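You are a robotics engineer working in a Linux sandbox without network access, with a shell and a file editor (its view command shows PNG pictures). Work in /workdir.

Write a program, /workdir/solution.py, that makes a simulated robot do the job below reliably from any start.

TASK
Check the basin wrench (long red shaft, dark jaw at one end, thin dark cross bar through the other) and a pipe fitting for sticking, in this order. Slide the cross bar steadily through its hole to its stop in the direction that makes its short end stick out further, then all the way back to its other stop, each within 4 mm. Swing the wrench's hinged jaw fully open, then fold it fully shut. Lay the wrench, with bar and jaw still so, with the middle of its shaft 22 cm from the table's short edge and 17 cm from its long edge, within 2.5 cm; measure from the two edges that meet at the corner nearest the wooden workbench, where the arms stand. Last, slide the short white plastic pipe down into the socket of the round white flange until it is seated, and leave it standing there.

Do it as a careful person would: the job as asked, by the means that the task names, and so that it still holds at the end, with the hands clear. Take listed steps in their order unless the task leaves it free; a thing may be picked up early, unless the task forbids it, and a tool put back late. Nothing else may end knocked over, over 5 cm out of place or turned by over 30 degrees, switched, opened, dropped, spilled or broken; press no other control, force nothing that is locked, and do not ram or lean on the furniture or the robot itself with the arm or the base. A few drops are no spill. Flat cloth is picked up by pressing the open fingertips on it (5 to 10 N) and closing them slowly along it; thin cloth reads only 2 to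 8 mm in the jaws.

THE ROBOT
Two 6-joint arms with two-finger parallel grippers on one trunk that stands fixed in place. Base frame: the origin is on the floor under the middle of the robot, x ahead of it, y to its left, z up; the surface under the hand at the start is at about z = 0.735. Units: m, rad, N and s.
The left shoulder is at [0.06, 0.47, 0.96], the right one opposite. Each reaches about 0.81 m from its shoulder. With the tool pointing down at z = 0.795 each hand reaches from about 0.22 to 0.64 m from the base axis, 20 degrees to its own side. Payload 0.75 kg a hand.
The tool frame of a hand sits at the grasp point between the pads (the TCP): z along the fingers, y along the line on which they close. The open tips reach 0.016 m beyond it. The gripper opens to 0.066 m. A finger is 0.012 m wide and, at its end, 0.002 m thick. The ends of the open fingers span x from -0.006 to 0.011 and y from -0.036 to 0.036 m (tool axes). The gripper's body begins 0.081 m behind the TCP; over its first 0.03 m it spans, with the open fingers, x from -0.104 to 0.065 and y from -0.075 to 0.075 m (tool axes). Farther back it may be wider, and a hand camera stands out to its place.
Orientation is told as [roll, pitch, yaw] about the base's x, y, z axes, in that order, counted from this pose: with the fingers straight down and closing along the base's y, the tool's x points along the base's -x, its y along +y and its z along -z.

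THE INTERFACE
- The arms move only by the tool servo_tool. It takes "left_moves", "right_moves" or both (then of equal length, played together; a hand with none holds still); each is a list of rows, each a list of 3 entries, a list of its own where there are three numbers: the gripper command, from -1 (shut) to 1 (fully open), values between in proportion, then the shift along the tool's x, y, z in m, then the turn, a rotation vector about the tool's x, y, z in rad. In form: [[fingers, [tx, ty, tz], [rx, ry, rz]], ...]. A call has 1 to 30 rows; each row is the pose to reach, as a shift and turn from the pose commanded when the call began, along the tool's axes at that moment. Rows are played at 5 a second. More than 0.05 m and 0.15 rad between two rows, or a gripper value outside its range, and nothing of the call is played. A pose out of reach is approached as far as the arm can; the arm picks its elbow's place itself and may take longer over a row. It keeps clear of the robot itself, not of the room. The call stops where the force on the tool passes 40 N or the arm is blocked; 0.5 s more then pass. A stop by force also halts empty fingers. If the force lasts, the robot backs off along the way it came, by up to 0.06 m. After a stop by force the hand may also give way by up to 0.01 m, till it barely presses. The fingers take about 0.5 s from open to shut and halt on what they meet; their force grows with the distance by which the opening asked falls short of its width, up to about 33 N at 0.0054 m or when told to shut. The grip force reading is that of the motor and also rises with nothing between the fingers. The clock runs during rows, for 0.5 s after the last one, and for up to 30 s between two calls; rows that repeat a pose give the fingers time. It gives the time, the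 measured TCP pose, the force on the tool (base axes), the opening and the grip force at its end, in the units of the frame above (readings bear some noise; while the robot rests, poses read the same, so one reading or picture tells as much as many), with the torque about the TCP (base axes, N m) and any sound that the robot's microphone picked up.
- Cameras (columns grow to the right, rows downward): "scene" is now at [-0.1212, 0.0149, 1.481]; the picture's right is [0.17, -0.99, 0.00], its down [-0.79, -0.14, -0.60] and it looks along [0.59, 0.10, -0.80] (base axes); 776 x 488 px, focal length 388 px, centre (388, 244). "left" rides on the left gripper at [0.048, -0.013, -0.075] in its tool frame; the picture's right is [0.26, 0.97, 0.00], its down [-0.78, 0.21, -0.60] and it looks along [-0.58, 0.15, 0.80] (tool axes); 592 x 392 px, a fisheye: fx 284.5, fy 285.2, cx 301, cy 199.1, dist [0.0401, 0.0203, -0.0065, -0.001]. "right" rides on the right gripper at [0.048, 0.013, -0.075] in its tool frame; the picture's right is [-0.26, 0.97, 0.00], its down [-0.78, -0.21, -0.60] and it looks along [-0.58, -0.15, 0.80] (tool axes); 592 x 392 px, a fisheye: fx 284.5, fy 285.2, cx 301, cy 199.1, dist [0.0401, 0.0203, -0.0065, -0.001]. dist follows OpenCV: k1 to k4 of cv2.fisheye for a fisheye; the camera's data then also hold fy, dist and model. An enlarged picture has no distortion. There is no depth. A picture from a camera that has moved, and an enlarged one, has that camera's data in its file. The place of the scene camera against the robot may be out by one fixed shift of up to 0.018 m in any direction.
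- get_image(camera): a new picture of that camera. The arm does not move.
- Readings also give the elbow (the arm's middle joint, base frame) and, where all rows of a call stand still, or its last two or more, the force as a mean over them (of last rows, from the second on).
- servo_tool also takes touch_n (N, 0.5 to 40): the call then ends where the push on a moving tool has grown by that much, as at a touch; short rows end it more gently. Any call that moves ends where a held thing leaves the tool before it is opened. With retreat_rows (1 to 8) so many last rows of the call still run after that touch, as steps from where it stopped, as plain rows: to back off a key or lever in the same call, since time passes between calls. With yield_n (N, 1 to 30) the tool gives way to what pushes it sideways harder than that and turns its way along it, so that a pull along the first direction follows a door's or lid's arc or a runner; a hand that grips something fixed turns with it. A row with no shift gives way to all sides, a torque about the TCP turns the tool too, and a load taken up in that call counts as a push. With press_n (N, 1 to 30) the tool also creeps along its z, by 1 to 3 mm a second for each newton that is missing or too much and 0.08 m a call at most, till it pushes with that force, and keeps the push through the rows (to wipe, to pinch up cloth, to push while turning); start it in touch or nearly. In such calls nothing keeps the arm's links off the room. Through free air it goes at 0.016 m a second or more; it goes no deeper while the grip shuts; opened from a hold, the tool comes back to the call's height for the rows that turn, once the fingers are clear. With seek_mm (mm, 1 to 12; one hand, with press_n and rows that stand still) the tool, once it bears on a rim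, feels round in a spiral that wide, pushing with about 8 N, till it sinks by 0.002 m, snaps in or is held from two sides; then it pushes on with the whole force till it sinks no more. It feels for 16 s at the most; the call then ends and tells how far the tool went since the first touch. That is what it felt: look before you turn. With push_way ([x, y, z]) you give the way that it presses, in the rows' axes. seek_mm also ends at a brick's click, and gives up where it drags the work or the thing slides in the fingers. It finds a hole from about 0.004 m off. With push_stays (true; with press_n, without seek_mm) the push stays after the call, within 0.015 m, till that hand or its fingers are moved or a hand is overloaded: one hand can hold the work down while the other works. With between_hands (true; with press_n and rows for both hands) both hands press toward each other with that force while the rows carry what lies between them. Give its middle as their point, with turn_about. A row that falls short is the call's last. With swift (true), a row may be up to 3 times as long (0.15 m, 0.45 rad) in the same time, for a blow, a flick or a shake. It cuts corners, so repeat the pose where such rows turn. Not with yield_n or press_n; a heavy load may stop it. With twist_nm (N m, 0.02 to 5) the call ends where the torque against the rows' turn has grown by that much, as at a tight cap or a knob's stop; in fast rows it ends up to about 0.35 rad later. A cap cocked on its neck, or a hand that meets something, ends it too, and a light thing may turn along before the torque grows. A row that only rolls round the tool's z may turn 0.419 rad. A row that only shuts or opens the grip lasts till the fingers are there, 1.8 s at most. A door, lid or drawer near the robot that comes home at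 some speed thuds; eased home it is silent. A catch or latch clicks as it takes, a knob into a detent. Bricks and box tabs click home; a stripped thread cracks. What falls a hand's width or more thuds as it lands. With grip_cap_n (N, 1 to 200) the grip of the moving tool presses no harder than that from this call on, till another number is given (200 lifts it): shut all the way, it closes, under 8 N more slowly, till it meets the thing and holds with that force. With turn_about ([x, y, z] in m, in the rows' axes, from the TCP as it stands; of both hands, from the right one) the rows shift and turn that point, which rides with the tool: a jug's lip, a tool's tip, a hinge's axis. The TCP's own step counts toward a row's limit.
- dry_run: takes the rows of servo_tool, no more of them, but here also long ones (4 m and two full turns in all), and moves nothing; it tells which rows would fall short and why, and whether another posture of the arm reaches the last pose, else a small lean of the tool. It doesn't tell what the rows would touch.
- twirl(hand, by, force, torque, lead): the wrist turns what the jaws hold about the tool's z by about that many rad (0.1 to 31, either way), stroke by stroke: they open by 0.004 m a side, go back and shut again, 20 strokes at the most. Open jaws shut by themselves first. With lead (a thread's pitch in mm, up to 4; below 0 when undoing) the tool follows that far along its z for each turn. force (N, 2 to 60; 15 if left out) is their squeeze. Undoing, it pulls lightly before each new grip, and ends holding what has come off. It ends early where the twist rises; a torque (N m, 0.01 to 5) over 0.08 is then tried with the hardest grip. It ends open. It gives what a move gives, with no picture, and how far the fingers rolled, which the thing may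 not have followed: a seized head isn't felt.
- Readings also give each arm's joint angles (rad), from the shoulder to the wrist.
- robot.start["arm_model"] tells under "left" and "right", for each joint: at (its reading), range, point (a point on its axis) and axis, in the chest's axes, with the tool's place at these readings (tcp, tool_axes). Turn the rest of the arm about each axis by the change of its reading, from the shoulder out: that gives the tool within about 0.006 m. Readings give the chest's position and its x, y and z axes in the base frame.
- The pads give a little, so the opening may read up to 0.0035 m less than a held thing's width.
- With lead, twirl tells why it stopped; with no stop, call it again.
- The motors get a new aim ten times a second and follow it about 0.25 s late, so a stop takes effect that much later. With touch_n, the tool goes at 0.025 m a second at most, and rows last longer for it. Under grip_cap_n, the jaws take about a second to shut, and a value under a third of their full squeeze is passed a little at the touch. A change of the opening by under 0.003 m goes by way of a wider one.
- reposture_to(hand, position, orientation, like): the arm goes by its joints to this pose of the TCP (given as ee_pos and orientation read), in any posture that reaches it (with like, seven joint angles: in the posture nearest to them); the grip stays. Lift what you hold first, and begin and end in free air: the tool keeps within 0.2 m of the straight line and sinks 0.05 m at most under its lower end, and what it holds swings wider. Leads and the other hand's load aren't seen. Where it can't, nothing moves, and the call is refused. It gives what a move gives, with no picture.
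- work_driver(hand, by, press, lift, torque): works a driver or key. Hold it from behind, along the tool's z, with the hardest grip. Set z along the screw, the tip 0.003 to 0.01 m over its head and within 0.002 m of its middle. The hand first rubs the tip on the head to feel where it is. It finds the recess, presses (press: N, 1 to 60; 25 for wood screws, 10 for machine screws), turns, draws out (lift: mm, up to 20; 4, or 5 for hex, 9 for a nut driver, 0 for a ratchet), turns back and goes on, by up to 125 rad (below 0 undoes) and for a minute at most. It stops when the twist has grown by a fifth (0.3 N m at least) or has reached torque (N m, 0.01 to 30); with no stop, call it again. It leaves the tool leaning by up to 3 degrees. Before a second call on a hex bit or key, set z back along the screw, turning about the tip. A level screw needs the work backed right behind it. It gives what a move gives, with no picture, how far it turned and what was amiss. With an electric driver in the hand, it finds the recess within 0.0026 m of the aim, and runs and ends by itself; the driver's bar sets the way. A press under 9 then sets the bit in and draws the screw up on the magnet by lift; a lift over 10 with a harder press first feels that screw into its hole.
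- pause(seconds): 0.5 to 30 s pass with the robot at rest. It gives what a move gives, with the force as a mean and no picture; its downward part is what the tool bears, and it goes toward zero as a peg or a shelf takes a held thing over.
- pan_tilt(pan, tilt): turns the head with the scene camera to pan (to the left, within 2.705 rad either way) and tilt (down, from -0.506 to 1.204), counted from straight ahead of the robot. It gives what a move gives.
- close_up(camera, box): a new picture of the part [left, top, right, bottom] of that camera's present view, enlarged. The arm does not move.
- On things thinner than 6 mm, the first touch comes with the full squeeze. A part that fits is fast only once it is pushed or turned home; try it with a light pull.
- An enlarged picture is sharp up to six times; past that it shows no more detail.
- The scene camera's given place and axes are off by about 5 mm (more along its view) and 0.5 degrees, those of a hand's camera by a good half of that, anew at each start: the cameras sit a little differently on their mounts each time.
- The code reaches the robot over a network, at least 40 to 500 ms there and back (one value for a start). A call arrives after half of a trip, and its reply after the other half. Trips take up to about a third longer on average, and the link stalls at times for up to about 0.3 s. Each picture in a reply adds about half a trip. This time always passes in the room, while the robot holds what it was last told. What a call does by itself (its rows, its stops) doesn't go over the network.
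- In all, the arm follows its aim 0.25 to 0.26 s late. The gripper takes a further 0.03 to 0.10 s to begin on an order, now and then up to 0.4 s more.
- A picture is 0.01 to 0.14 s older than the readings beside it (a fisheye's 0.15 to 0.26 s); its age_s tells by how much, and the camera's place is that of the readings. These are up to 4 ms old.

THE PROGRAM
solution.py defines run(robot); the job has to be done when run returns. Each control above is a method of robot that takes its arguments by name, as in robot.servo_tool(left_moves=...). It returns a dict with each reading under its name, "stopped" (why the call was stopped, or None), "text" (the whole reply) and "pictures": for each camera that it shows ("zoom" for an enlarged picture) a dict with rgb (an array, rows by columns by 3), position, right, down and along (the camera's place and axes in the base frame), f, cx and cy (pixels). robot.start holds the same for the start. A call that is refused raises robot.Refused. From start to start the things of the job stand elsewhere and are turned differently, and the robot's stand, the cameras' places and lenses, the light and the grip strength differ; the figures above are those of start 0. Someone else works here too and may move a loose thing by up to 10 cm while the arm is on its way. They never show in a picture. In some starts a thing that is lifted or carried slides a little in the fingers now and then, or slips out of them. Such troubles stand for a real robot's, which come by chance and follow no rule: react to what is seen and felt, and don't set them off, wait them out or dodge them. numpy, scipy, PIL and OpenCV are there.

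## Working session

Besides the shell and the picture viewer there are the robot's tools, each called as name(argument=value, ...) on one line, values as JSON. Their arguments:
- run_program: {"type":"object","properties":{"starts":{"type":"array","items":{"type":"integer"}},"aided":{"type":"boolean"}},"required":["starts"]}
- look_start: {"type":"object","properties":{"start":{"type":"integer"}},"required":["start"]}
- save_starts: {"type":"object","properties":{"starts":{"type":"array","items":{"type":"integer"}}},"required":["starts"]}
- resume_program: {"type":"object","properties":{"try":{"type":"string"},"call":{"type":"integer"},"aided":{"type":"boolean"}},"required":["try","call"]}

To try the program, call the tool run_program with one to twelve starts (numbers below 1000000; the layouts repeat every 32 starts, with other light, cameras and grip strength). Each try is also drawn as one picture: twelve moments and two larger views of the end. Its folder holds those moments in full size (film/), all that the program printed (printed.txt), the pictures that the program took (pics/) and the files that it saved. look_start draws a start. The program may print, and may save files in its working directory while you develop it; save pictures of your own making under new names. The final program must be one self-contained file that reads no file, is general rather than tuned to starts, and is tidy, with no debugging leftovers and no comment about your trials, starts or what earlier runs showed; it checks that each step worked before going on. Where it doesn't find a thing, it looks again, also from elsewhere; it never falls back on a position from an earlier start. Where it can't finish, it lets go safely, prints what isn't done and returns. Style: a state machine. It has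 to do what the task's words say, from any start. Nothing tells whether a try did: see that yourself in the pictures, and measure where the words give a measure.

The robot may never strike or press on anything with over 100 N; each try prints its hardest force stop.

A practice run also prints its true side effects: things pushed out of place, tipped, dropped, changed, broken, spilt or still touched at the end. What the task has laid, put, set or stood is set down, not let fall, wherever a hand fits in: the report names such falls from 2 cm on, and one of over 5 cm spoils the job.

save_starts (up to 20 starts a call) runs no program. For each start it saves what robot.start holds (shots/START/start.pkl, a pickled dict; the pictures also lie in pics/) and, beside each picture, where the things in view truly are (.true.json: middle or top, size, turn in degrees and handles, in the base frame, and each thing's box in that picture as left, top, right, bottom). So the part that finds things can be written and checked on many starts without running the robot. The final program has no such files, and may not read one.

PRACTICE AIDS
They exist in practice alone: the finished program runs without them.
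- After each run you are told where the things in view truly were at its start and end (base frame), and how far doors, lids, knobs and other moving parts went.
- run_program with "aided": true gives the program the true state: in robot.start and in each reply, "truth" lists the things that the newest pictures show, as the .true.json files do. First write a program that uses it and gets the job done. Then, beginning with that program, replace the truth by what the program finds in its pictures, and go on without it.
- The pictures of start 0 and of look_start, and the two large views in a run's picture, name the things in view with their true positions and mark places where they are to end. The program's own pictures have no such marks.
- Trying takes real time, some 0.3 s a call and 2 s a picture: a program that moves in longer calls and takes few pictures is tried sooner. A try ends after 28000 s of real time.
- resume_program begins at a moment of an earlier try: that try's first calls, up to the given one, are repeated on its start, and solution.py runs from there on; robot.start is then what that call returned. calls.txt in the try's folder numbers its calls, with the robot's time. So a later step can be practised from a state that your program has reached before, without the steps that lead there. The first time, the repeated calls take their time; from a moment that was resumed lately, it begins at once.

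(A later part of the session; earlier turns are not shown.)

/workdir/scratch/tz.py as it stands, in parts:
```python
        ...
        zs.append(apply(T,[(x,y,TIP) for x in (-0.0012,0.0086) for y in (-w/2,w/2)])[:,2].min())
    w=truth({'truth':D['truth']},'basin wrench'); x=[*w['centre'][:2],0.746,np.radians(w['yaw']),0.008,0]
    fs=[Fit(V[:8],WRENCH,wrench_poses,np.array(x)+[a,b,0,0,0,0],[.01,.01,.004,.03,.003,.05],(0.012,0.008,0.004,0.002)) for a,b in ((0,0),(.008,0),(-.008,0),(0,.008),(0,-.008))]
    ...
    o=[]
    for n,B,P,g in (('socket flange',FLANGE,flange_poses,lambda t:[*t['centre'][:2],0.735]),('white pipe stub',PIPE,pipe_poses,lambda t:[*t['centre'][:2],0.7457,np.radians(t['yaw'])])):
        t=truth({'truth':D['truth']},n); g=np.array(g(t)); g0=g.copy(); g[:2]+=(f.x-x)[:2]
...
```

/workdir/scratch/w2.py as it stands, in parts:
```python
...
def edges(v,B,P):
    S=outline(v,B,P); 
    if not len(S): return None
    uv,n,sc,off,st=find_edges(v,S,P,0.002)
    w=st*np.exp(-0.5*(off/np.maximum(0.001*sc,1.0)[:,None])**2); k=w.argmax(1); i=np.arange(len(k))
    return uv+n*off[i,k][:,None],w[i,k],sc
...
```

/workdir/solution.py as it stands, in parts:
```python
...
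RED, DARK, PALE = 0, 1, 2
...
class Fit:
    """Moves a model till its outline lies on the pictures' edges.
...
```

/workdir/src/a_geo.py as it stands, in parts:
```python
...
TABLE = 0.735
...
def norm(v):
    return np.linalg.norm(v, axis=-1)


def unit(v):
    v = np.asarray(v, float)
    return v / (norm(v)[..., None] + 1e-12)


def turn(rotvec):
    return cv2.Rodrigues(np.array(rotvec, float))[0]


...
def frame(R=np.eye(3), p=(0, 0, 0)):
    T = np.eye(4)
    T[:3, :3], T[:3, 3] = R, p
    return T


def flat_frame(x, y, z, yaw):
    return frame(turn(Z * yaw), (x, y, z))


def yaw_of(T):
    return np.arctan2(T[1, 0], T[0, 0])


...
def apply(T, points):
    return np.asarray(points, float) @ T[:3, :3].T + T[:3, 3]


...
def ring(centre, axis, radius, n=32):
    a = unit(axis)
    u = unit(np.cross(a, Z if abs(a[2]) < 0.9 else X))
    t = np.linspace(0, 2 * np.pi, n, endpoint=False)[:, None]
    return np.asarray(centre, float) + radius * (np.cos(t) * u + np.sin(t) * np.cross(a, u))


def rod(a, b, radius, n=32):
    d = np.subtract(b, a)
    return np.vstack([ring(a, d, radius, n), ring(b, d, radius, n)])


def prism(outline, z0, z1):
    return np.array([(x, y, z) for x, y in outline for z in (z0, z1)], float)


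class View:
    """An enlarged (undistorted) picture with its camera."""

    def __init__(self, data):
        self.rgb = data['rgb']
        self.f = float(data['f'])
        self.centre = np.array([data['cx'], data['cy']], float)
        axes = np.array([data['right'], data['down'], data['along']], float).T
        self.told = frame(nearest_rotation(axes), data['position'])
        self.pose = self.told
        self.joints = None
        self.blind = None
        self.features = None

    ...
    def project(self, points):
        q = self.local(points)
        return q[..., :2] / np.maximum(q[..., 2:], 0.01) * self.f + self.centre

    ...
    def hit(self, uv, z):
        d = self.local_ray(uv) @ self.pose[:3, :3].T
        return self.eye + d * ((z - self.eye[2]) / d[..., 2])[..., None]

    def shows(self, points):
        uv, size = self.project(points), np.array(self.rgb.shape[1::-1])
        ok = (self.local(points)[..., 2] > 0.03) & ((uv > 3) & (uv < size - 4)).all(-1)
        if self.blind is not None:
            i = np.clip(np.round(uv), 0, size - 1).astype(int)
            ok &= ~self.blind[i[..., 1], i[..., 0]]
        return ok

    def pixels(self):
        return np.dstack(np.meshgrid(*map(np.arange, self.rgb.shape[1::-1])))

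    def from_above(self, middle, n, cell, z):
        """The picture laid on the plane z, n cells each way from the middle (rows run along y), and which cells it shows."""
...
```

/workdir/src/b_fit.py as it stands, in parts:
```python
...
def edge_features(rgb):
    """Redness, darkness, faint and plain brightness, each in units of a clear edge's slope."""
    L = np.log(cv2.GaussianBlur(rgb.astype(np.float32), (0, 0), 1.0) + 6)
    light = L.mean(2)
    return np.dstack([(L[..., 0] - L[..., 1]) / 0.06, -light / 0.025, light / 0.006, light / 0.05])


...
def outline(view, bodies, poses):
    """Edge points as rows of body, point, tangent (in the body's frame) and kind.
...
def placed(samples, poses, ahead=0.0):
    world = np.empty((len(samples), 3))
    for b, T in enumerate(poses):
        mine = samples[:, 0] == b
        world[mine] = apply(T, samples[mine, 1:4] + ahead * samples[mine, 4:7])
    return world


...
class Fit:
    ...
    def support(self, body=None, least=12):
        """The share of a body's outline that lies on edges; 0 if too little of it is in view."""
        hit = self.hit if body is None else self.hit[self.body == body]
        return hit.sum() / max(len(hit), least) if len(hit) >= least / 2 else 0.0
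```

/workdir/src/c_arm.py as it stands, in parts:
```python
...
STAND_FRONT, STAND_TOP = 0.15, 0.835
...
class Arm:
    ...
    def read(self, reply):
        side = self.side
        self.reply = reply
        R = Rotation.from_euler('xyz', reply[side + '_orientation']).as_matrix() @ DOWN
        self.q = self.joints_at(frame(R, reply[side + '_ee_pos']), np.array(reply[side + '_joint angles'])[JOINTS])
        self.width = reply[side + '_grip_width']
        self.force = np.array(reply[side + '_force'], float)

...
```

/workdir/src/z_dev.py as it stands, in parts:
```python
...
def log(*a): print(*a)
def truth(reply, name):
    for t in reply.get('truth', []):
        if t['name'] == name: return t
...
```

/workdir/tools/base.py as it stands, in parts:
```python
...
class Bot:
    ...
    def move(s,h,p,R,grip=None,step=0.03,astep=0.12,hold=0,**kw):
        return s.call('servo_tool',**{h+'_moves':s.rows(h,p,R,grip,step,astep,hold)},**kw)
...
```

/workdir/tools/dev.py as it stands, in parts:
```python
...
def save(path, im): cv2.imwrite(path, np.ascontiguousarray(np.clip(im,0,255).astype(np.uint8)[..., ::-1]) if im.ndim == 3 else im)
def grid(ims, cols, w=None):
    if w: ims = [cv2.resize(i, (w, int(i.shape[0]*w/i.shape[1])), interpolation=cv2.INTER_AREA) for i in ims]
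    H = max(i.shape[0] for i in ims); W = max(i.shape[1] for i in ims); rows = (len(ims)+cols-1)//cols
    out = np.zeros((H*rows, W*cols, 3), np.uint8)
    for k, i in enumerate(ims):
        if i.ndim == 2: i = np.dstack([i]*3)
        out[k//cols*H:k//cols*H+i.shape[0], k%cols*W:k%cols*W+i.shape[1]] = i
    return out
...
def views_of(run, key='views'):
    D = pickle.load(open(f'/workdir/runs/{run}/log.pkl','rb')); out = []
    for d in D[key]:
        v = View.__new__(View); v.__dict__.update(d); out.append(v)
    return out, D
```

View /workdir/scratch/a.png

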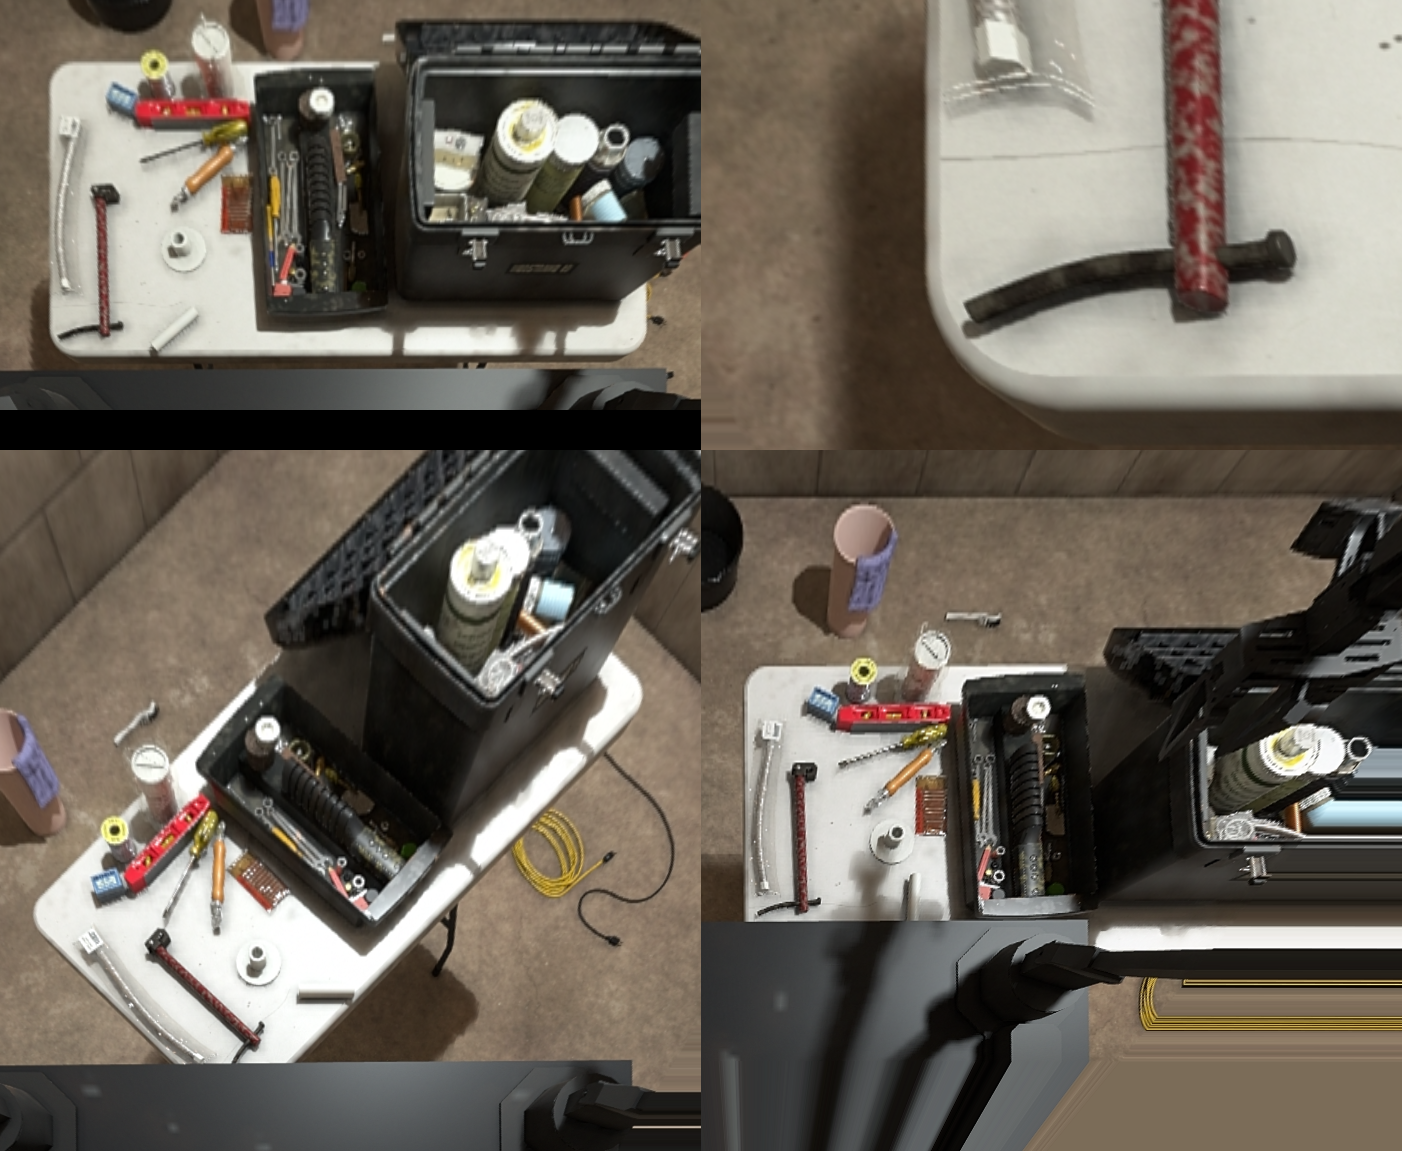

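```bash
cd /workdir; cat > src/d_things.py <<'EOF'
# ---------------------------------------------------------------- the things

class Thing:
    """A thing that lies flat; x holds its x, y, z and yaw, and whatever else of it can move."""

    cell = 0.002
    reaches = (0.008, 0.004, 0.002, 0.001)
    period = 2 * np.pi

    def __init__(self):
        self.x = np.array(self.rest, float)

    def poses(self, x):
        return [flat_frame(*x[:4])] * len(self.bodies)

    @property
    def pose(self):
        return flat_frame(*self.x[:4])

    def paint(self, rgb, white):
        """How well colours suit the thing, from 0 to 1."""
        L = np.log(rgb + 6.0) - np.log(white + 6.0)
        return np.clip((L.mean(-1) + 1.5) / 0.5, 0, 1) * np.clip((0.55 - np.ptp(L, axis=-1)) / 0.2, 0, 1)

    def search(self, view, middle, radius, count=5):
        """Rough places within a square where the picture has the thing's outline and colour, the best first."""
        n = int(radius / self.cell)
        pad = int(self.size / self.cell) + 4
        layers, answers = {}, {}

        def layer(level):
            if level not in layers:
                rgb, shown = view.from_above(middle, n + pad, self.cell, TABLE + 0.004 * level)
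                features = edge_features(rgb)
                slopes = [cv2.Sobel(features, cv2.CV_32F, dx, 1 - dx) / 8 for dx in (1, 0)]
                layers[level] = shown, *slopes, self.paint(cv2.blur(rgb, (3, 3)), view.white)
            return layers[level]

        def answer(level, kind, way):
            if (level, kind, way) not in answers:
                shown, gx, gy, paint = layer(level)
                if kind is not None:
                    gx, gy = gx[..., kind], gy[..., kind]
                    fall = -(gx * np.cos(way * np.pi / 12) + gy * np.sin(way * np.pi / 12))
                    fall = np.abs(fall) if kind == PALE else np.maximum(fall, 0)
                    paint = cv2.dilate((fall ** 2 / (1 + gx ** 2 + gy ** 2)) ** 3, np.ones((2, 2)))
                answers[level, kind, way] = np.where(shown, paint, 0.25 if kind is not None else 0.8).astype(np.float32)
            return answers[level, kind, way]

        def tally(points, kinds, ways):
            cells = np.clip(np.round((points[:, :2] - middle[:2]) / self.cell).astype(int) + pad, 0, 2 * pad)
            levels = np.round((points[:, 2] - TABLE) / 0.008).astype(int) * 2
            total = np.zeros((2 * n + 1, 2 * n + 1), np.float32)
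            for (c, r), *key in zip(cells, levels, kinds, ways):
                total += answer(*key)[r:r + 2 * n + 1, c:c + 2 * n + 1]
            return total / len(points)

        best, yaws = np.zeros((2, 2 * n + 1, 2 * n + 1))
        for yaw in np.arange(0, self.period, 1.6 * self.cell / self.size):
            poses = self.poses(np.r_[middle[:2], self.x[2], yaw, self.x[4:]])
            samples = outline(view, self.bodies, poses)
            samples = samples[::1 + len(samples) // 130]
            points = placed(samples, poses)
            along = view.hit(view.project(placed(samples, poses, 0.001)), points[:, 2]) - points
            ways = np.round(np.arctan2(along[:, 0], -along[:, 1]) * 12 / np.pi).astype(int) % 24
            none = [None] * len(self.core)
            score = tally(points, samples[:, 7].astype(int), ways) * tally(apply(poses[0], self.core), none, none) ** 2
            yaws[score > best] = yaw
            best = np.maximum(best, score)
        places = []
        for _ in range(count):
            r, c = np.unravel_index(best.argmax(), best.shape)
            places.append(np.r_[middle[:2] + (np.array([c, r]) - n) * self.cell, self.x[2], yaws[r, c], self.x[4:]])
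            cv2.circle(best, (int(c), int(r)), 4, 0, -1)
        return places

    def fit(self, views, guess, spread=None):
        """A fit with its worth, from 0 to 1."""
        fit = Fit(views, self.bodies, self.poses, guess, self.spread if spread is None else spread, self.reaches)
        core = apply(self.poses(fit.x)[0], self.core)
        paints = []
        for view in views:
            uv = view.project(core[view.shows(core)]).round().astype(int)
            paints += list(self.paint(cv2.blur(view.rgb, (5, 5))[uv[:, 1], uv[:, 0]], view.white))
        fit.paint = np.mean(paints) if paints else 0.0
        fit.worth = fit.support() * fit.paint
        return fit


def spots(a, b, radius, n):
    """Discs (x, y, radius) in a row."""
    return np.c_[np.linspace(a, b, n), np.full(n, radius)]


SHAFT_RADIUS = 0.0088
BAR_TRAVEL = 0.030
BAR_LINE = np.array([[-0.1210, -0.0224], [-0.1231, -0.007], [-0.1238, 0.016], [-0.1248, 0.034],
                     [-0.1277, 0.054], [-0.1341, 0.076], [-0.1432, 0.0996]])
JAW_TRAVEL = np.radians(60)
JAW_PIVOT = np.array([0.1408, 0.0039, 0.001])


def wrench_bodies():
    line = np.c_[BAR_LINE, np.full(len(BAR_LINE), -0.001)]
    shaft = [(rod([-0.14, 0, -0.001], [0.126, 0, 0.001], SHAFT_RADIUS), RED, 0.003, True),
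             (prism([(0.125, -0.0082), (0.1396, -0.0082), (0.1396, 0.0082), (0.125, 0.0082)], -0.01, 0.012), DARK, 0.0015, True)]
    bar = [(rod(a, b, 0.0043, 16), DARK, 0.002, True) for a, b in zip(line, line[1:])]
    bar.append((rod(line[0], line[0] + 0.0047 * unit(line[0] - line[1]), 0.0063, 24), DARK, 0.001, True))
    back = [(0.0008, 0.0122), (0.0109, 0.0082), (0.0121, -0.0307), (0.0026, -0.0399), (0.0002, -0.029)]
    hook = [(0.0026, -0.0399), (-0.0131, -0.0352), (-0.0142, -0.0196), (0.0002, -0.018)]
    jaw = [(prism(part, -0.0087, 0.0087), DARK, 0.0015, True) for part in (back, hook)]
    return [shaft, bar, jaw]


class Wrench(Thing):
    """Origin in the shaft's middle, x toward the jaw, y toward the bar's long end; the bar slides and the jaw turns."""

    name = 'basin wrench'
    size = 0.19
    rest = (0, 0, TABLE + 0.009, 0, 0.01, 0)
    spread = (0.01, 0.01, 0, 0.04, 0.01, 0.1)
    bodies = wrench_bodies()
    core = np.linspace([-0.13, 0, 0], [0.12, 0, 0], 26)

    def poses(self, x):
        T = flat_frame(*x[:4])
        return [T, T @ frame(p=-Y * x[4]), T @ frame(turn(Z * x[5]), JAW_PIVOT)]

    def paint(self, rgb, white):
        L = np.log(rgb + 6.0) - np.log(white + 6.0)
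        return np.clip((L[..., 0] - L[..., 1] - 0.15) / 0.25, 0, 1)


PIPE_LENGTH, PIPE_RADIUS = 0.110, 0.01065


class Pipe(Thing):
    """Origin in its middle, x along it."""

    name = 'white pipe'
    size = 0.065
    period = np.pi
    rest = (0, 0, TABLE + PIPE_RADIUS, 0)
    spread = (0.01, 0.01, 0, 0.08)
    bodies = [[(rod(-X * PIPE_LENGTH / 2, X * PIPE_LENGTH / 2, PIPE_RADIUS), PALE, 0.002, True)]]
    core = np.array([(x, y, 0) for x in np.linspace(-0.04, 0.04, 7) for y in (-0.005, 0.005)])


PLATE_RADIUS, PLATE_TOP = 0.045, 0.006
BOSS_RADIUS, BOSS_TOP, BORE_RADIUS = 0.0164, 0.032, 0.0116


class Flange(Thing):
    """Origin under its middle."""

    name = 'flange'
    size = 0.05
    period = 0.01
    rest = (0, 0, TABLE, 0)
    spread = (0.01, 0.01, 0, 0)
    bodies = [[(ring(Z * PLATE_TOP, Z, PLATE_RADIUS, 48), PALE, 0.003, False)],
              [(rod(Z * PLATE_TOP, Z * BOSS_TOP, BOSS_RADIUS), PALE, 0.002, True),
               (ring(Z * BOSS_TOP, Z, BOSS_RADIUS), PALE, 0.002, False),
               (ring(Z * BOSS_TOP, Z, BORE_RADIUS), PALE, 0.001, False)]]
    core = ring(Z * PLATE_TOP, Z, 0.036, 16)


TABLE_HALF = np.array([0.61, 0.30])
TABLE_CORNERS = np.array([[1, 1], [-1, 1], [-1, -1], [1, -1]])


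class Table(Thing):
    """Origin in the middle of its top, x along its long edges."""

    name = 'table'
    size = 0.7
    cell = 0.014
    period = np.pi
    reaches = (0.04, 0.02, 0.01, 0.005)
    rest = (0, 0, TABLE, 0)
    spread = (0.03, 0.03, 0, 0.05)
    bodies = [[(np.vstack([ring([*(c * (TABLE_HALF - 0.055)), z], Z, r) for c in TABLE_CORNERS
                           for z, r in ((0, 0.045), (-0.003, 0.052), (-0.01, 0.055))]), BRIGHT, 0.008, True)]]
    core = np.array([(x, y, 0) for x in np.linspace(-0.56, 0.56, 9) for y in np.linspace(-0.26, 0.26, 5)])

    def paint(self, rgb, white):
        """Anything but the brownish floor may be the table or lie on it."""
        L = np.log(rgb + 6.0) - np.log(white + 6.0)
        return 1 - np.clip((L[..., 0] - L[..., 2] - 0.15) / 0.1, 0, 1) * (L.mean(-1) > -1.2)


EOF
python3 - <<'EOF'
s=open('/workdir/src/a_geo.py').read()
s=s.replace('''        self.f = float(data['f'])
''','''        self.white = whiteness(self.rgb)
        self.f = float(data['f'])
''').replace('''class View:''','''def whiteness(rgb):
    """The colour of the lit table: that of a picture's bright parts."""
    colours = rgb[::4, ::4].reshape(-1, 3)
    return np.median(colours[colours.min(1) >= np.percentile(colours.min(1), 92)], 0)


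class View:''')
open('/workdir/src/a_geo.py','w').write(s)
s=open('/workdir/tools/dev.py').read()
s=s.replace("v.__dict__.update(d); out","v.__dict__.update(d); v.white = whiteness(v.rgb); out")
open('/workdir/tools/dev.py','w').write(s)
EOF
cat > scratch/s1.py <<'EOF'
import sys; sys.path.insert(0,'tools'); from dev import *
CEN={60:(0.55,-0.05,-90),37:(0.45,-0.6,-90),33:(0.743,-0.106,-45)}
for s in (33,37,60,50,54,42):
    V,D=views_of(f'018_start{s}','views_scene'); print('start',s)
    for v in V: v.blind=v.hit(v.pixels(),STAND_TOP)[...,0]<STAND_FRONT+0.02
    t=time.time(); th=Table(); c=CEN.get(s,(0.778,-0.141,-45))
    fs=[th.fit(V[:1],x) for x in th.search(V[0],np.array([0.6,0]),0.8)]
    print(' table',round(time.time()-t,1),[(((f.x[:2]-c[:2])*1000).round().tolist(),round(float((np.degrees(f.x[3])-c[2]+90)%180-90),1),round(float(f.support()),2),round(float(f.paint),2)) for f in fs])
    for th,name in ((Wrench(),'basin wrench'),(Pipe(),'white pipe stub'),(Flange(),'socket flange')):
        tr=truth({'truth':D['truth']},name); t=time.time(); res=[]
        for v,y in zip(V[1:4],(-0.3,0,0.3)):
            for k,x in enumerate(th.search(v,np.array([0.43,y]),0.25,3)):
                f=th.fit([v],x); res.append((f.worth,f,y,k))
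        res.sort(key=lambda r:-r[0]); good=lambda f: norm(f.x[:2]-tr['centre'][:2])<0.03
        fmt=lambda r:(((r[1].x[:2]-tr['centre'][:2])*1000).round().tolist(),round(float(np.degrees(r[1].x[3])-tr['yaw'])%360,1),round(float(r[1].support()),2),round(float(r[1].paint),2),r[2],r[3])
        print(' ',name[:6],round(time.time()-t,1),'GOOD',[fmt(r) for r in res if good(r[1])][:2],'BAD',[fmt(r) for r in res if not good(r[1])][:1])
EOF
python3 scratch/s1.py
```

```text
start 33
 table 0.3 [([4.0, 20.0], 0.7, 0.65, 0.92), ([34.0, -10.0], 0.6, 0.54, 0.89), ([113.0, -88.0], 0.6, 0.53, 0.89), ([208.0, -183.0], 0.4, 0.53, 0.87), ([162.0, -137.0], 0.5, 0.48, 0.93)]
  basin  11.4 GOOD [([-4.0, 17.0], 0.9, 0.65, 0.91, 0.3, 0), ([-4.0, 17.0], 0.9, 0.65, 0.91, 0.3, 1)] BAD [([330.0, 65.0], 91.5, 0.44, 0.81, 0, 2)]
  white  1.0 GOOD [] BAD [([-76.0, 358.0], 314.1, 0.73, 1.0, 0.3, 1)]
  socket 0.6 GOOD [([-5.0, 18.0], 197.0, 0.91, 1.0, 0.3, 0), ([-5.0, 18.0], 197.0, 0.91, 1.0, 0.3, 2)] BAD [([167.0, -463.0], 197.0, 0.58, 0.95, -0.3, 0)]
start 37
 table 0.2 [([-333.0, 313.0], 89.9, 0.75, 0.99), ([-311.0, 259.0], -83.9, 0.4, 0.98), ([-23.0, 3.0], 0.0, 0.63, 0.88), ([-311.0, 259.0], -83.9, 0.39, 0.98), ([-149.0, -120.0], 1.0, 0.42, 0.96)]
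  basin  12.2 GOOD [([-20.0, 8.0], 0.7, 0.59, 0.9, -0.3, 1), ([-20.0, 8.0], 0.7, 0.59, 0.9, -0.3, 0)] BAD [([-196.0, 459.0], 257.0, 0.36, 0.0, 0.3, 0)]
  white  1.1 GOOD [] BAD [([65.0, 319.0], 9.9, 0.85, 1.0, 0, 0)]
  socket 0.7 GOOD [([-15.0, 14.0], 90.0, 0.73, 1.0, -0.3, 0), ([-16.0, 14.0], 90.0, 0.72, 1.0, -0.3, 2)] BAD [([176.0, 250.0], 90.0, 0.6, 1.0, 0, 2)]
start 60
 table 0.3 [([-7.0, -3.0], 0.3, 0.67, 0.9), ([-6.0, -116.0], 0.4, 0.54, 0.91), ([-7.0, -3.0], 0.3, 0.67, 0.9), ([-325.0, 307.0], -89.9, 0.62, 0.99), ([-18.0, -4.0], -1.3, 0.55, 0.9)]
  basin  11.3 GOOD [([-12.0, -3.0], 0.7, 0.64, 0.98, 0.3, 0), ([-17.0, -3.0], 0.5, 0.62, 0.89, 0.3, 1)] BAD [([-239.0, -628.0], 86.2, 0.43, 0.0, -0.3, 0)]
  white  1.0 GOOD [] BAD [([343.0, -503.0], 49.2, 0.91, 1.0, -0.3, 0)]
  socket 0.6 GOOD [([-14.0, -2.0], 166.0, 0.89, 1.0, 0.3, 0), ([-14.0, -2.0], 166.0, 0.89, 1.0, 0.3, 1)] BAD [([140.0, -537.0], 166.0, 0.58, 1.0, -0.3, 2)]
start 50
 table 0.3 [([5.0, 9.0], 0.6, 0.64, 0.91), ([176.0, -159.0], 0.6, 0.45, 0.95), ([27.0, -12.0], 0.6, 0.58, 0.92), ([66.0, -50.0], 0.6, 0.47, 0.98), ([-119.0, 130.0], 0.6, 0.51, 0.91)]
  basin  11.5 GOOD [([-6.0, 8.0], 0.9, 0.73, 0.94, 0.3, 0), ([-7.0, 8.0], 0.9, 0.72, 0.94, 0.3, 1)] BAD [([-273.0, -220.0], 39.9, 0.36, 0.0, -0.3, 0)]
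  white  1.1 GOOD [([-6.0, 11.0], 180.8, 0.9, 1.0, -0.3, 0), ([-8.0, 16.0], 180.5, 0.88, 0.93, -0.3, 1)] BAD [([-117.0, 304.0], 224.5, 0.77, 1.0, 0, 0)]
  socket 0.8 GOOD [([-6.0, 12.0], 227.0, 0.86, 1.0, 0, 0), ([-6.0, 12.0], 227.0, 0.85, 1.0, 0, 1)] BAD [([-19.0, 391.0], 227.0, 0.61, 1.0, 0.3, 1)]
start 54
 table 0.3 [([7.0, -9.0], -0.0, 0.62, 0.93), ([94.0, -96.0], -0.1, 0.51, 0.96), ([30.0, -32.0], -0.0, 0.55, 0.93), ([212.0, -217.0], -0.4, 0.44, 0.9), ([94.0, -96.0], -0.1, 0.51, 0.95)]
  basin  11.4 GOOD [([1.0, -4.0], 359.7, 0.57, 0.97, 0.3, 0), ([-3.0, -8.0], 0.1, 0.54, 0.95, 0.3, 1)] BAD [([-165.0, -288.0], 39.7, 0.34, 0.0, -0.3, 0)]
  white  1.0 GOOD [([10.0, -4.0], 357.8, 0.93, 1.0, 0, 1), ([10.0, -4.0], 357.9, 0.92, 1.0, -0.3, 0)] BAD [([-241.0, 255.0], 0.8, 0.79, 1.0, 0, 2)]
  socket 0.6 GOOD [([-3.0, -4.0], 317.0, 0.9, 1.0, 0, 0), ([-8.0, -4.0], 317.0, 0.65, 1.0, 0, 2)] BAD [([82.0, 343.0], 317.0, 0.61, 1.0, 0.3, 1)]
start 42
 table 0.3 [([8.0, -1.0], 1.1, 0.6, 0.91), ([33.0, -20.0], 0.4, 0.48, 0.93), ([74.0, -60.0], 0.5, 0.39, 0.97), ([129.0, -115.0], 0.5, 0.42, 0.89), ([214.0, -199.0], 0.5, 0.37, 0.87)]
  basin  11.3 GOOD [([0.0, 2.0], 0.3, 0.54, 0.96, 0.3, 0), ([-4.0, -0.0], 0.6, 0.53, 0.95, 0, 0)] BAD [([-257.0, -309.0], 224.0, 0.25, 0.0, -0.3, 0)]
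  white  1.1 GOOD [([-3.0, 3.0], 180.8, 0.79, 1.0, -0.3, 1), ([-11.0, -2.0], 180.1, 0.57, 1.0, -0.3, 0)] BAD [([-16.0, 245.0], 87.4, 0.77, 1.0, 0.3, 1)]
  socket 0.6 GOOD [([-2.0, 5.0], 344.0, 0.73, 1.0, 0, 0), ([-2.0, 5.0], 344.0, 0.73, 1.0, 0, 2)] BAD [([23.0, 345.0], 344.0, 0.6, 1.0, 0.3, 1)]
```

```bash
cd /workdir; cat > scratch/v4.py <<'EOF'
import sys; sys.path.insert(0,'tools'); from dev import *
ims=[];ims2=[];ims3=[]
for s in (33,37,60,50,54,42):
    V,D=views_of(f'018_start{s}','views_scene'); tr=truth({'truth':D['truth']},'white pipe stub'); c=np.array(tr['centre'])
    v=V[1+int(np.clip(round(c[1]/0.3)+1,0,2))]
    im,ok=v.from_above(c,160,0.0005,0.7457); ims.append(im)
    im,ok=V[5].from_above(c,160,0.0005,0.7457); ims2.append(im)
    im,ok=v.from_above(c,40,0.002,0.7457); F=edge_features(im)[...,PALE]; gx,gy=[cv2.Sobel(F,cv2.CV_32F,d,1-d)/8 for d in (1,0)]
    ims3.append(cv2.resize(np.clip(np.hypot(gx,gy)*40,0,255).astype(np.uint8),(321,321),interpolation=cv2.INTER_NEAREST))
save('scratch/a.png', grid(ims+ims2+ims3,6))
EOF
python3 scratch/v4.py
```

```text
(no output)
```

View /workdir/scratch/a.png

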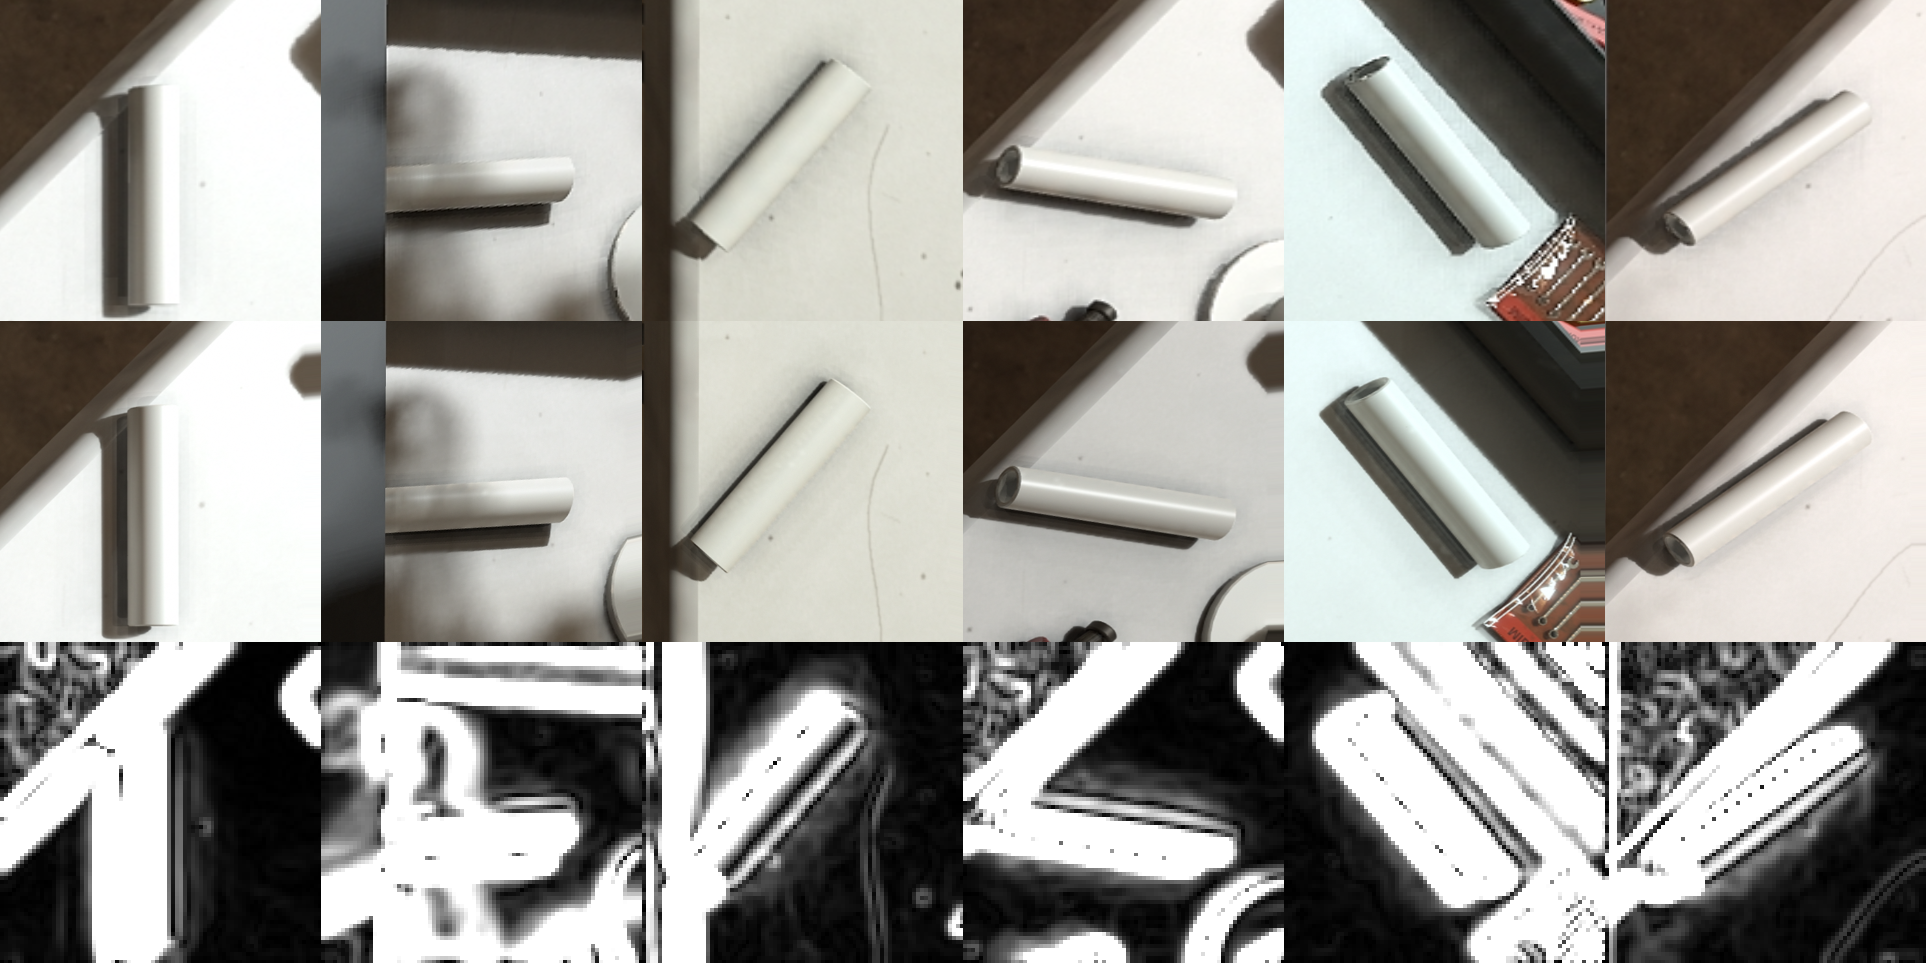

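```bash
cd /workdir; python3 - <<'EOF'
s=open('src/d_things.py').read()
i=s.index('class Thing:'); j=s.index('def spots(')
s=s[:i]+'''class Chart:
    """A view as seen from above, to try a thing at all places of a square at once."""

    def __init__(self, view, thing, middle, radius):
        self.view, self.thing, self.middle = view, thing, np.array(middle[:2])
        self.n, self.pad = int(radius / thing.cell), int(thing.size / thing.cell) + 4
        self.layers, self.answers = {}, {}

    def layer(self, level):
        if level not in self.layers:
            rgb, shown = self.view.from_above(self.middle, self.n + self.pad, self.thing.cell, TABLE + 0.008 * level + 0.001)
            features = edge_features(rgb)
            slopes = [cv2.Sobel(features, cv2.CV_32F, dx, 1 - dx) / 8 for dx in (1, 0)]
            self.layers[level] = shown, *slopes, self.thing.paint(cv2.blur(rgb, (3, 3)), self.view.white)
        return self.layers[level]

    def answer(self, level, kind, way):
        """Where there is an edge of this kind that faces this way; with no kind, where the colour suits."""
        if (level, kind, way) not in self.answers:
            shown, gx, gy, value = self.layer(level)
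            if kind is not None:
                gx, gy = gx[..., kind], gy[..., kind]
                slope = gx ** 2 + gy ** 2 + 1e-6
                facing = -(gx * np.cos(way * np.pi / 12) + gy * np.sin(way * np.pi / 12)) / np.sqrt(slope)
                value = (facing if kind == PALE else np.maximum(facing, 0)) ** 10 * slope / (1 + slope)
            self.answers[level, kind, way] = np.where(shown, value, 0.8 if kind is None else 0.2).astype(np.float32)
        return self.answers[level, kind, way]

    def tally(self, points, kinds=None, angles=0.0):
        """The mean answer at these points, for each shift of them."""
        size = 2 * self.n + 1
        cells = np.clip(np.round((points[:, :2] - self.middle) / self.thing.cell).astype(int) + self.pad, 0, 2 * self.pad)
        levels = np.round((points[:, 2] - TABLE) / 0.008).astype(int)
        ways = np.round(angles * 12 / np.pi).astype(int) % 24
        total = np.zeros((size, size), np.float32)
        for r, c, *key in np.broadcast(cells[:, 1], cells[:, 0], levels, kinds, ways):
            total += self.answer(*key)[r:r + size, c:c + size]
        return total / len(points)


class Thing:
    """A thing that lies flat; x holds its x, y, z and yaw, and whatever else of it can move."""

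    cell = 0.002
    reaches = (0.006, 0.003, 0.002, 0.001)
    period = 2 * np.pi

    def __init__(self):
        self.x = np.array(self.rest, float)

    def poses(self, x):
        return [flat_frame(*x[:4])] * len(self.bodies)

    @property
    def pose(self):
        return flat_frame(*self.x[:4])

    def paint(self, rgb, white):
        """How well colours suit the thing, from 0 to 1."""
        L = np.log(rgb + 6.0) - np.log(white + 6.0)
        return np.clip((L.mean(-1) + 1.5) / 0.5, 0, 1) * np.clip((0.55 - np.ptp(L, axis=-1)) / 0.2, 0, 1)

    def likeness(self, chart, poses):
        """How much each place of a chart looks like the thing, from 0 to 1."""
        view = chart.view
        samples = outline(view, self.bodies, poses)
        samples = samples[::1 + len(samples) // 130]
        points = placed(samples, poses)
        along = view.hit(view.project(placed(samples, poses, 0.001)), points[:, 2]) - points
        edges = chart.tally(points, samples[:, 7].astype(int), np.arctan2(along[:, 0], -along[:, 1]))
        return edges * chart.tally(apply(poses[0], self.core)) ** 2

    def search(self, view, middle, radius, swing=None, count=4, allowed=None):
        """Rough places within a square where a picture looks like the thing, the best first, each with its likeness."""
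        chart = Chart(view, self, middle, radius)
        step = 1.6 * self.cell / self.size
        yaws = np.arange(0, self.period, step) if swing is None else self.x[3] + np.arange(-(swing // step), swing // step + 1) * step
        s = np.arange(-chart.n, chart.n + 1) * self.cell
        places = np.dstack(np.meshgrid(middle[0] + s, middle[1] + s))
        best, turns = np.zeros((2, len(s), len(s)))
        for yaw in yaws:
            score = self.likeness(chart, self.poses(np.r_[middle[:2], self.x[2], yaw, self.x[4:]]))
            turns[score > best] = yaw
            best = np.maximum(best, score)
        if allowed is not None:
            best *= allowed(places, turns)
        found = []
        for _ in range(count):
            r, c = np.unravel_index(best.argmax(), best.shape)
            found.append((best[r, c], np.r_[places[r, c], self.x[2], turns[r, c], self.x[4:]]))
            cv2.circle(best, (int(c), int(r)), 2, 0, -1)
        return found

    def fit(self, views, guess):
        return Fit(views, self.bodies, self.poses, guess, self.spread, self.reaches)


'''+s[j:]
s=s.replace('''    size = 0.19
''','''    size = 0.19
    cell = 0.003
''').replace('''    size = 0.065
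''','''    size = 0.09
''').replace('''for y in (-0.005, 0.005)])
''','''for y in (-0.007, 0, 0.007)])
    beyond = np.array([(x, y, 0) for x in (0.068, 0.075, 0.082) for y in (-0.012, -0.006, 0, 0.006, 0.012)])

    def likeness(self, chart, poses):
        """Its shading runs along it, and stops at its ends."""
        grain, *ends = (chart.tally(apply(poses[0], points), PALE, yaw_of(poses[0]) + np.pi / 2)
                        for points in (self.core, self.beyond, -self.beyond))
        return super().likeness(chart, poses) * grain * (1 - 0.8 * ends[0]) * (1 - 0.8 * ends[1])
''')
open('src/d_things.py','w').write(s)
EOF
cat > scratch/s1.py <<'EOF'
import sys; sys.path.insert(0,'tools'); from dev import *
CEN={60:(0.55,-0.05,-90),37:(0.45,-0.6,-90),33:(0.743,-0.106,-45)}
for s in (33,37,60,50,54,42):
    V,D=views_of(f'018_start{s}','views_scene'); print('start',s)
    for v in V: v.blind=v.hit(v.pixels(),STAND_TOP)[...,0]<STAND_FRONT+0.02
    t=time.time(); th=Table(); c=CEN.get(s,(0.778,-0.141,-45))
    ok=lambda p,yaw: p[...,0]-np.abs(np.cos(yaw))*0.61-np.abs(np.sin(yaw))*0.3>-0.1
    fs=[(l,th.fit(V[:1],x)) for l,x in th.search(V[0],np.array([0.6,0]),0.8,count=3,allowed=ok)]
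    print(' table',round(time.time()-t,1),[(((f.x[:2]-c[:2])*1000).round().tolist(),round(float((np.degrees(f.x[3])-c[2]+90)%180-90),1),round(float(f.support()),2),round(float(l),2)) for l,f in fs])
    for th,name in ((Wrench(),'basin wrench'),(Pipe(),'white pipe stub'),(Flange(),'socket flange')):
        tr=truth({'truth':D['truth']},name); t=time.time(); res=[]
        for v,y in zip(V[1:4],(-0.3,0,0.3)):
            for k,(l,x) in enumerate(th.search(v,np.array([0.43,y]),0.25,count=8)):
                f=th.fit([v],x); res.append((l*f.support(),f,y,k,l))
        res.sort(key=lambda r:-r[0]); good=lambda f: norm(f.x[:2]-tr['centre'][:2])<0.04
        fmt=lambda r:(((r[1].x[:2]-tr['centre'][:2])*1000).round().tolist(),round(float(np.degrees(r[1].x[3])-tr['yaw'])%360,1),round(float(r[1].support()),2),round(float(r[4]),2),r[2],r[3])
        print(' ',name[:6],round(time.time()-t,1),'GOOD',[fmt(r) for r in res if good(r[1])][:2],'BAD',[fmt(r) for r in res if not good(r[1])][:1])
EOF
python3 scratch/s1.py
```

```text
start 33
 table 0.2 [([4.0, 20.0], 0.7, 0.65, 0.47), ([25.0, -2.0], 0.7, 0.56, 0.42), ([4.0, 20.0], 0.7, 0.65, 0.4)]
  basin  6.8 GOOD [([-4.0, 17.0], 0.9, 0.65, 0.58, 0, 0), ([-4.0, 17.0], 0.9, 0.65, 0.56, 0.3, 0)] BAD [([17.0, 39.0], 180.9, 0.31, 0.29, 0, 6)]
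  white  2.8 GOOD [([-4.0, 19.0], 1.2, 0.89, 0.62, 0, 0), ([-4.0, 18.0], 1.2, 0.89, 0.56, 0, 2)] BAD [([-88.0, 348.0], 312.4, 0.66, 0.31, 0.3, 5)]
  socket 1.5 GOOD [([-5.0, 18.0], 197.0, 0.91, 0.67, 0.3, 0), ([-5.0, 18.0], 197.0, 0.91, 0.67, 0, 0)] BAD [([40.0, -458.0], 197.0, 0.57, 0.37, -0.3, 1)]
start 37
 table 0.2 [([-23.0, 3.0], 0.0, 0.63, 0.25), ([-23.0, 3.0], 0.0, 0.62, 0.25), ([-23.0, 3.0], -0.0, 0.63, 0.22)]
  basin  6.8 GOOD [([-19.0, 8.0], 0.5, 0.56, 0.6, -0.3, 0), ([-19.0, 8.0], 0.6, 0.55, 0.61, 0, 0)] BAD [([-42.0, 8.0], 1.2, 0.39, 0.34, -0.3, 5)]
  white  2.7 GOOD [] BAD [([201.0, -130.0], 4.8, 0.9, 0.36, -0.3, 5)]
  socket 1.5 GOOD [([-16.0, 14.0], 90.0, 0.72, 0.6, -0.3, 0), ([-15.0, 14.0], 90.0, 0.73, 0.56, -0.3, 1)] BAD [([179.0, 255.0], 90.0, 0.62, 0.38, 0, 4)]
start 60
 table 0.2 [([-7.0, -3.0], 0.3, 0.67, 0.48), ([-7.0, -3.0], 0.3, 0.67, 0.44), ([-6.0, -116.0], 0.4, 0.54, 0.39)]
  basin  6.8 GOOD [([-17.0, -3.0], 0.5, 0.62, 0.63, 0.3, 0), ([-16.0, -3.0], 0.4, 0.57, 0.47, 0.3, 1)] BAD [([-240.0, -628.0], 86.0, 0.43, 0.15, -0.3, 1)]
  white  2.7 GOOD [([-13.0, -4.0], 180.2, 0.92, 0.54, 0.3, 2), ([-13.0, -4.0], 180.2, 0.92, 0.51, 0.3, 6)] BAD [([245.0, -224.0], 49.9, 0.81, 0.51, 0, 0)]
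  socket 1.5 GOOD [([-14.0, -2.0], 166.0, 0.89, 0.64, 0.3, 0), ([-14.0, -2.0], 166.0, 0.89, 0.56, 0.3, 1)] BAD [([202.0, -685.0], 166.0, 0.66, 0.4, -0.3, 2)]
start 50
 table 0.2 [([5.0, 9.0], 0.6, 0.65, 0.5), ([5.0, 9.0], 0.6, 0.65, 0.44), ([176.0, -159.0], 0.6, 0.45, 0.42)]
  basin  7.3 GOOD [([-4.0, 10.0], 0.7, 0.69, 0.59, 0, 0), ([-6.0, 8.0], 0.9, 0.72, 0.48, 0.3, 0)] BAD [([-259.0, -613.0], 48.6, 0.63, 0.13, -0.3, 3)]
  white  2.7 GOOD [([-8.0, 16.0], 180.5, 0.87, 0.53, -0.3, 0), ([-6.0, 11.0], 180.8, 0.88, 0.5, -0.3, 1)] BAD [([174.0, 300.0], 321.0, 0.55, 0.32, 0.3, 3)]
  socket 1.5 GOOD [([-6.0, 12.0], 227.0, 0.85, 0.67, 0, 0), ([-6.0, 12.0], 227.0, 0.85, 0.58, 0, 1)] BAD [([-19.0, 391.0], 227.0, 0.62, 0.37, 0.3, 2)]
start 54
 table 0.2 [([7.0, -9.0], -0.0, 0.62, 0.52), ([94.0, -96.0], -0.0, 0.52, 0.46), ([30.0, -32.0], -0.0, 0.55, 0.44)]
  basin  7.4 GOOD [([-3.0, -8.0], 0.1, 0.52, 0.53, 0, 0), ([-3.0, -8.0], 0.1, 0.54, 0.5, 0.3, 0)] BAD [([-153.0, -644.0], 48.7, 0.72, 0.13, -0.3, 6)]
  white  2.6 GOOD [([-4.0, -4.0], 358.9, 0.93, 0.69, 0, 0), ([-4.0, -4.0], 358.9, 0.92, 0.67, 0, 2)] BAD [([-226.0, 233.0], 2.8, 0.65, 0.33, 0.3, 6)]
  socket 1.5 GOOD [([-3.0, -4.0], 317.0, 0.89, 0.65, 0, 0), ([-3.0, -4.0], 317.0, 0.9, 0.58, 0, 1)] BAD [([82.0, 343.0], 317.0, 0.6, 0.38, 0.3, 1)]
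start 42
 table 0.2 [([8.0, -0.0], 1.1, 0.59, 0.51), ([33.0, -20.0], 0.5, 0.48, 0.43), ([-8.0, 15.0], 1.2, 0.5, 0.42)]
  basin  7.1 GOOD [([-5.0, -1.0], 0.7, 0.5, 0.62, 0.3, 0), ([-5.0, -1.0], 0.7, 0.49, 0.6, 0, 0)] BAD [([-238.0, -701.0], 48.8, 0.43, 0.13, -0.3, 3)]
  white  2.7 GOOD [([0.0, 1.0], 180.7, 0.78, 0.52, -0.3, 0), ([-3.0, 3.0], 180.9, 0.77, 0.5, 0, 2)] BAD [([110.0, 355.0], 69.0, 0.87, 0.3, 0.3, 6)]
  socket 1.5 GOOD [([-2.0, 5.0], 344.0, 0.73, 0.64, 0, 0), ([-2.0, 5.0], 344.0, 0.73, 0.58, 0, 1)] BAD [([23.0, 345.0], 344.0, 0.59, 0.39, 0.3, 0)]
```

```bash
cd /workdir; cat > scratch/v5.py <<'EOF'
import sys; sys.path.insert(0,'tools'); from dev import *
ims=[]
for s,k,y in ((37,1,-0.3),(60,2,0),(42,3,0.3),(33,3,0.3)):
    V,D=views_of(f'018_start{s}','views_scene'); v=V[k]; v.blind=v.hit(v.pixels(),STAND_TOP)[...,0]<STAND_FRONT+0.02
    th=Pipe(); im=v.rgb.copy()
    for l,x in th.search(v,np.array([0.43,y]),0.25,count=12):
        uv=v.project(apply(th.poses(x)[0],[[-.055,0,0],[.055,0,0]])).astype(int); cv2.line(im,tuple(uv[0]),tuple(uv[1]),(255,0,255),1); cv2.putText(im,'%.2f'%l,tuple(uv[1]),0,0.4,(0,200,0),1)
    ims.append(im)
    if s==37: print(th.search(v,np.array([0.237,-0.32]),0.02,count=2))
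save('scratch/a.png', grid(ims,2))
EOF
python3 scratch/v5.py
```

```text
[(np.float64(0.25294029712677), array([ 0.255     , -0.32      ,  0.74565   ,  3.09333333])), (np.float64(0.2509300410747528), array([ 0.237     , -0.318     ,  0.74565   ,  3.09333333]))]
```

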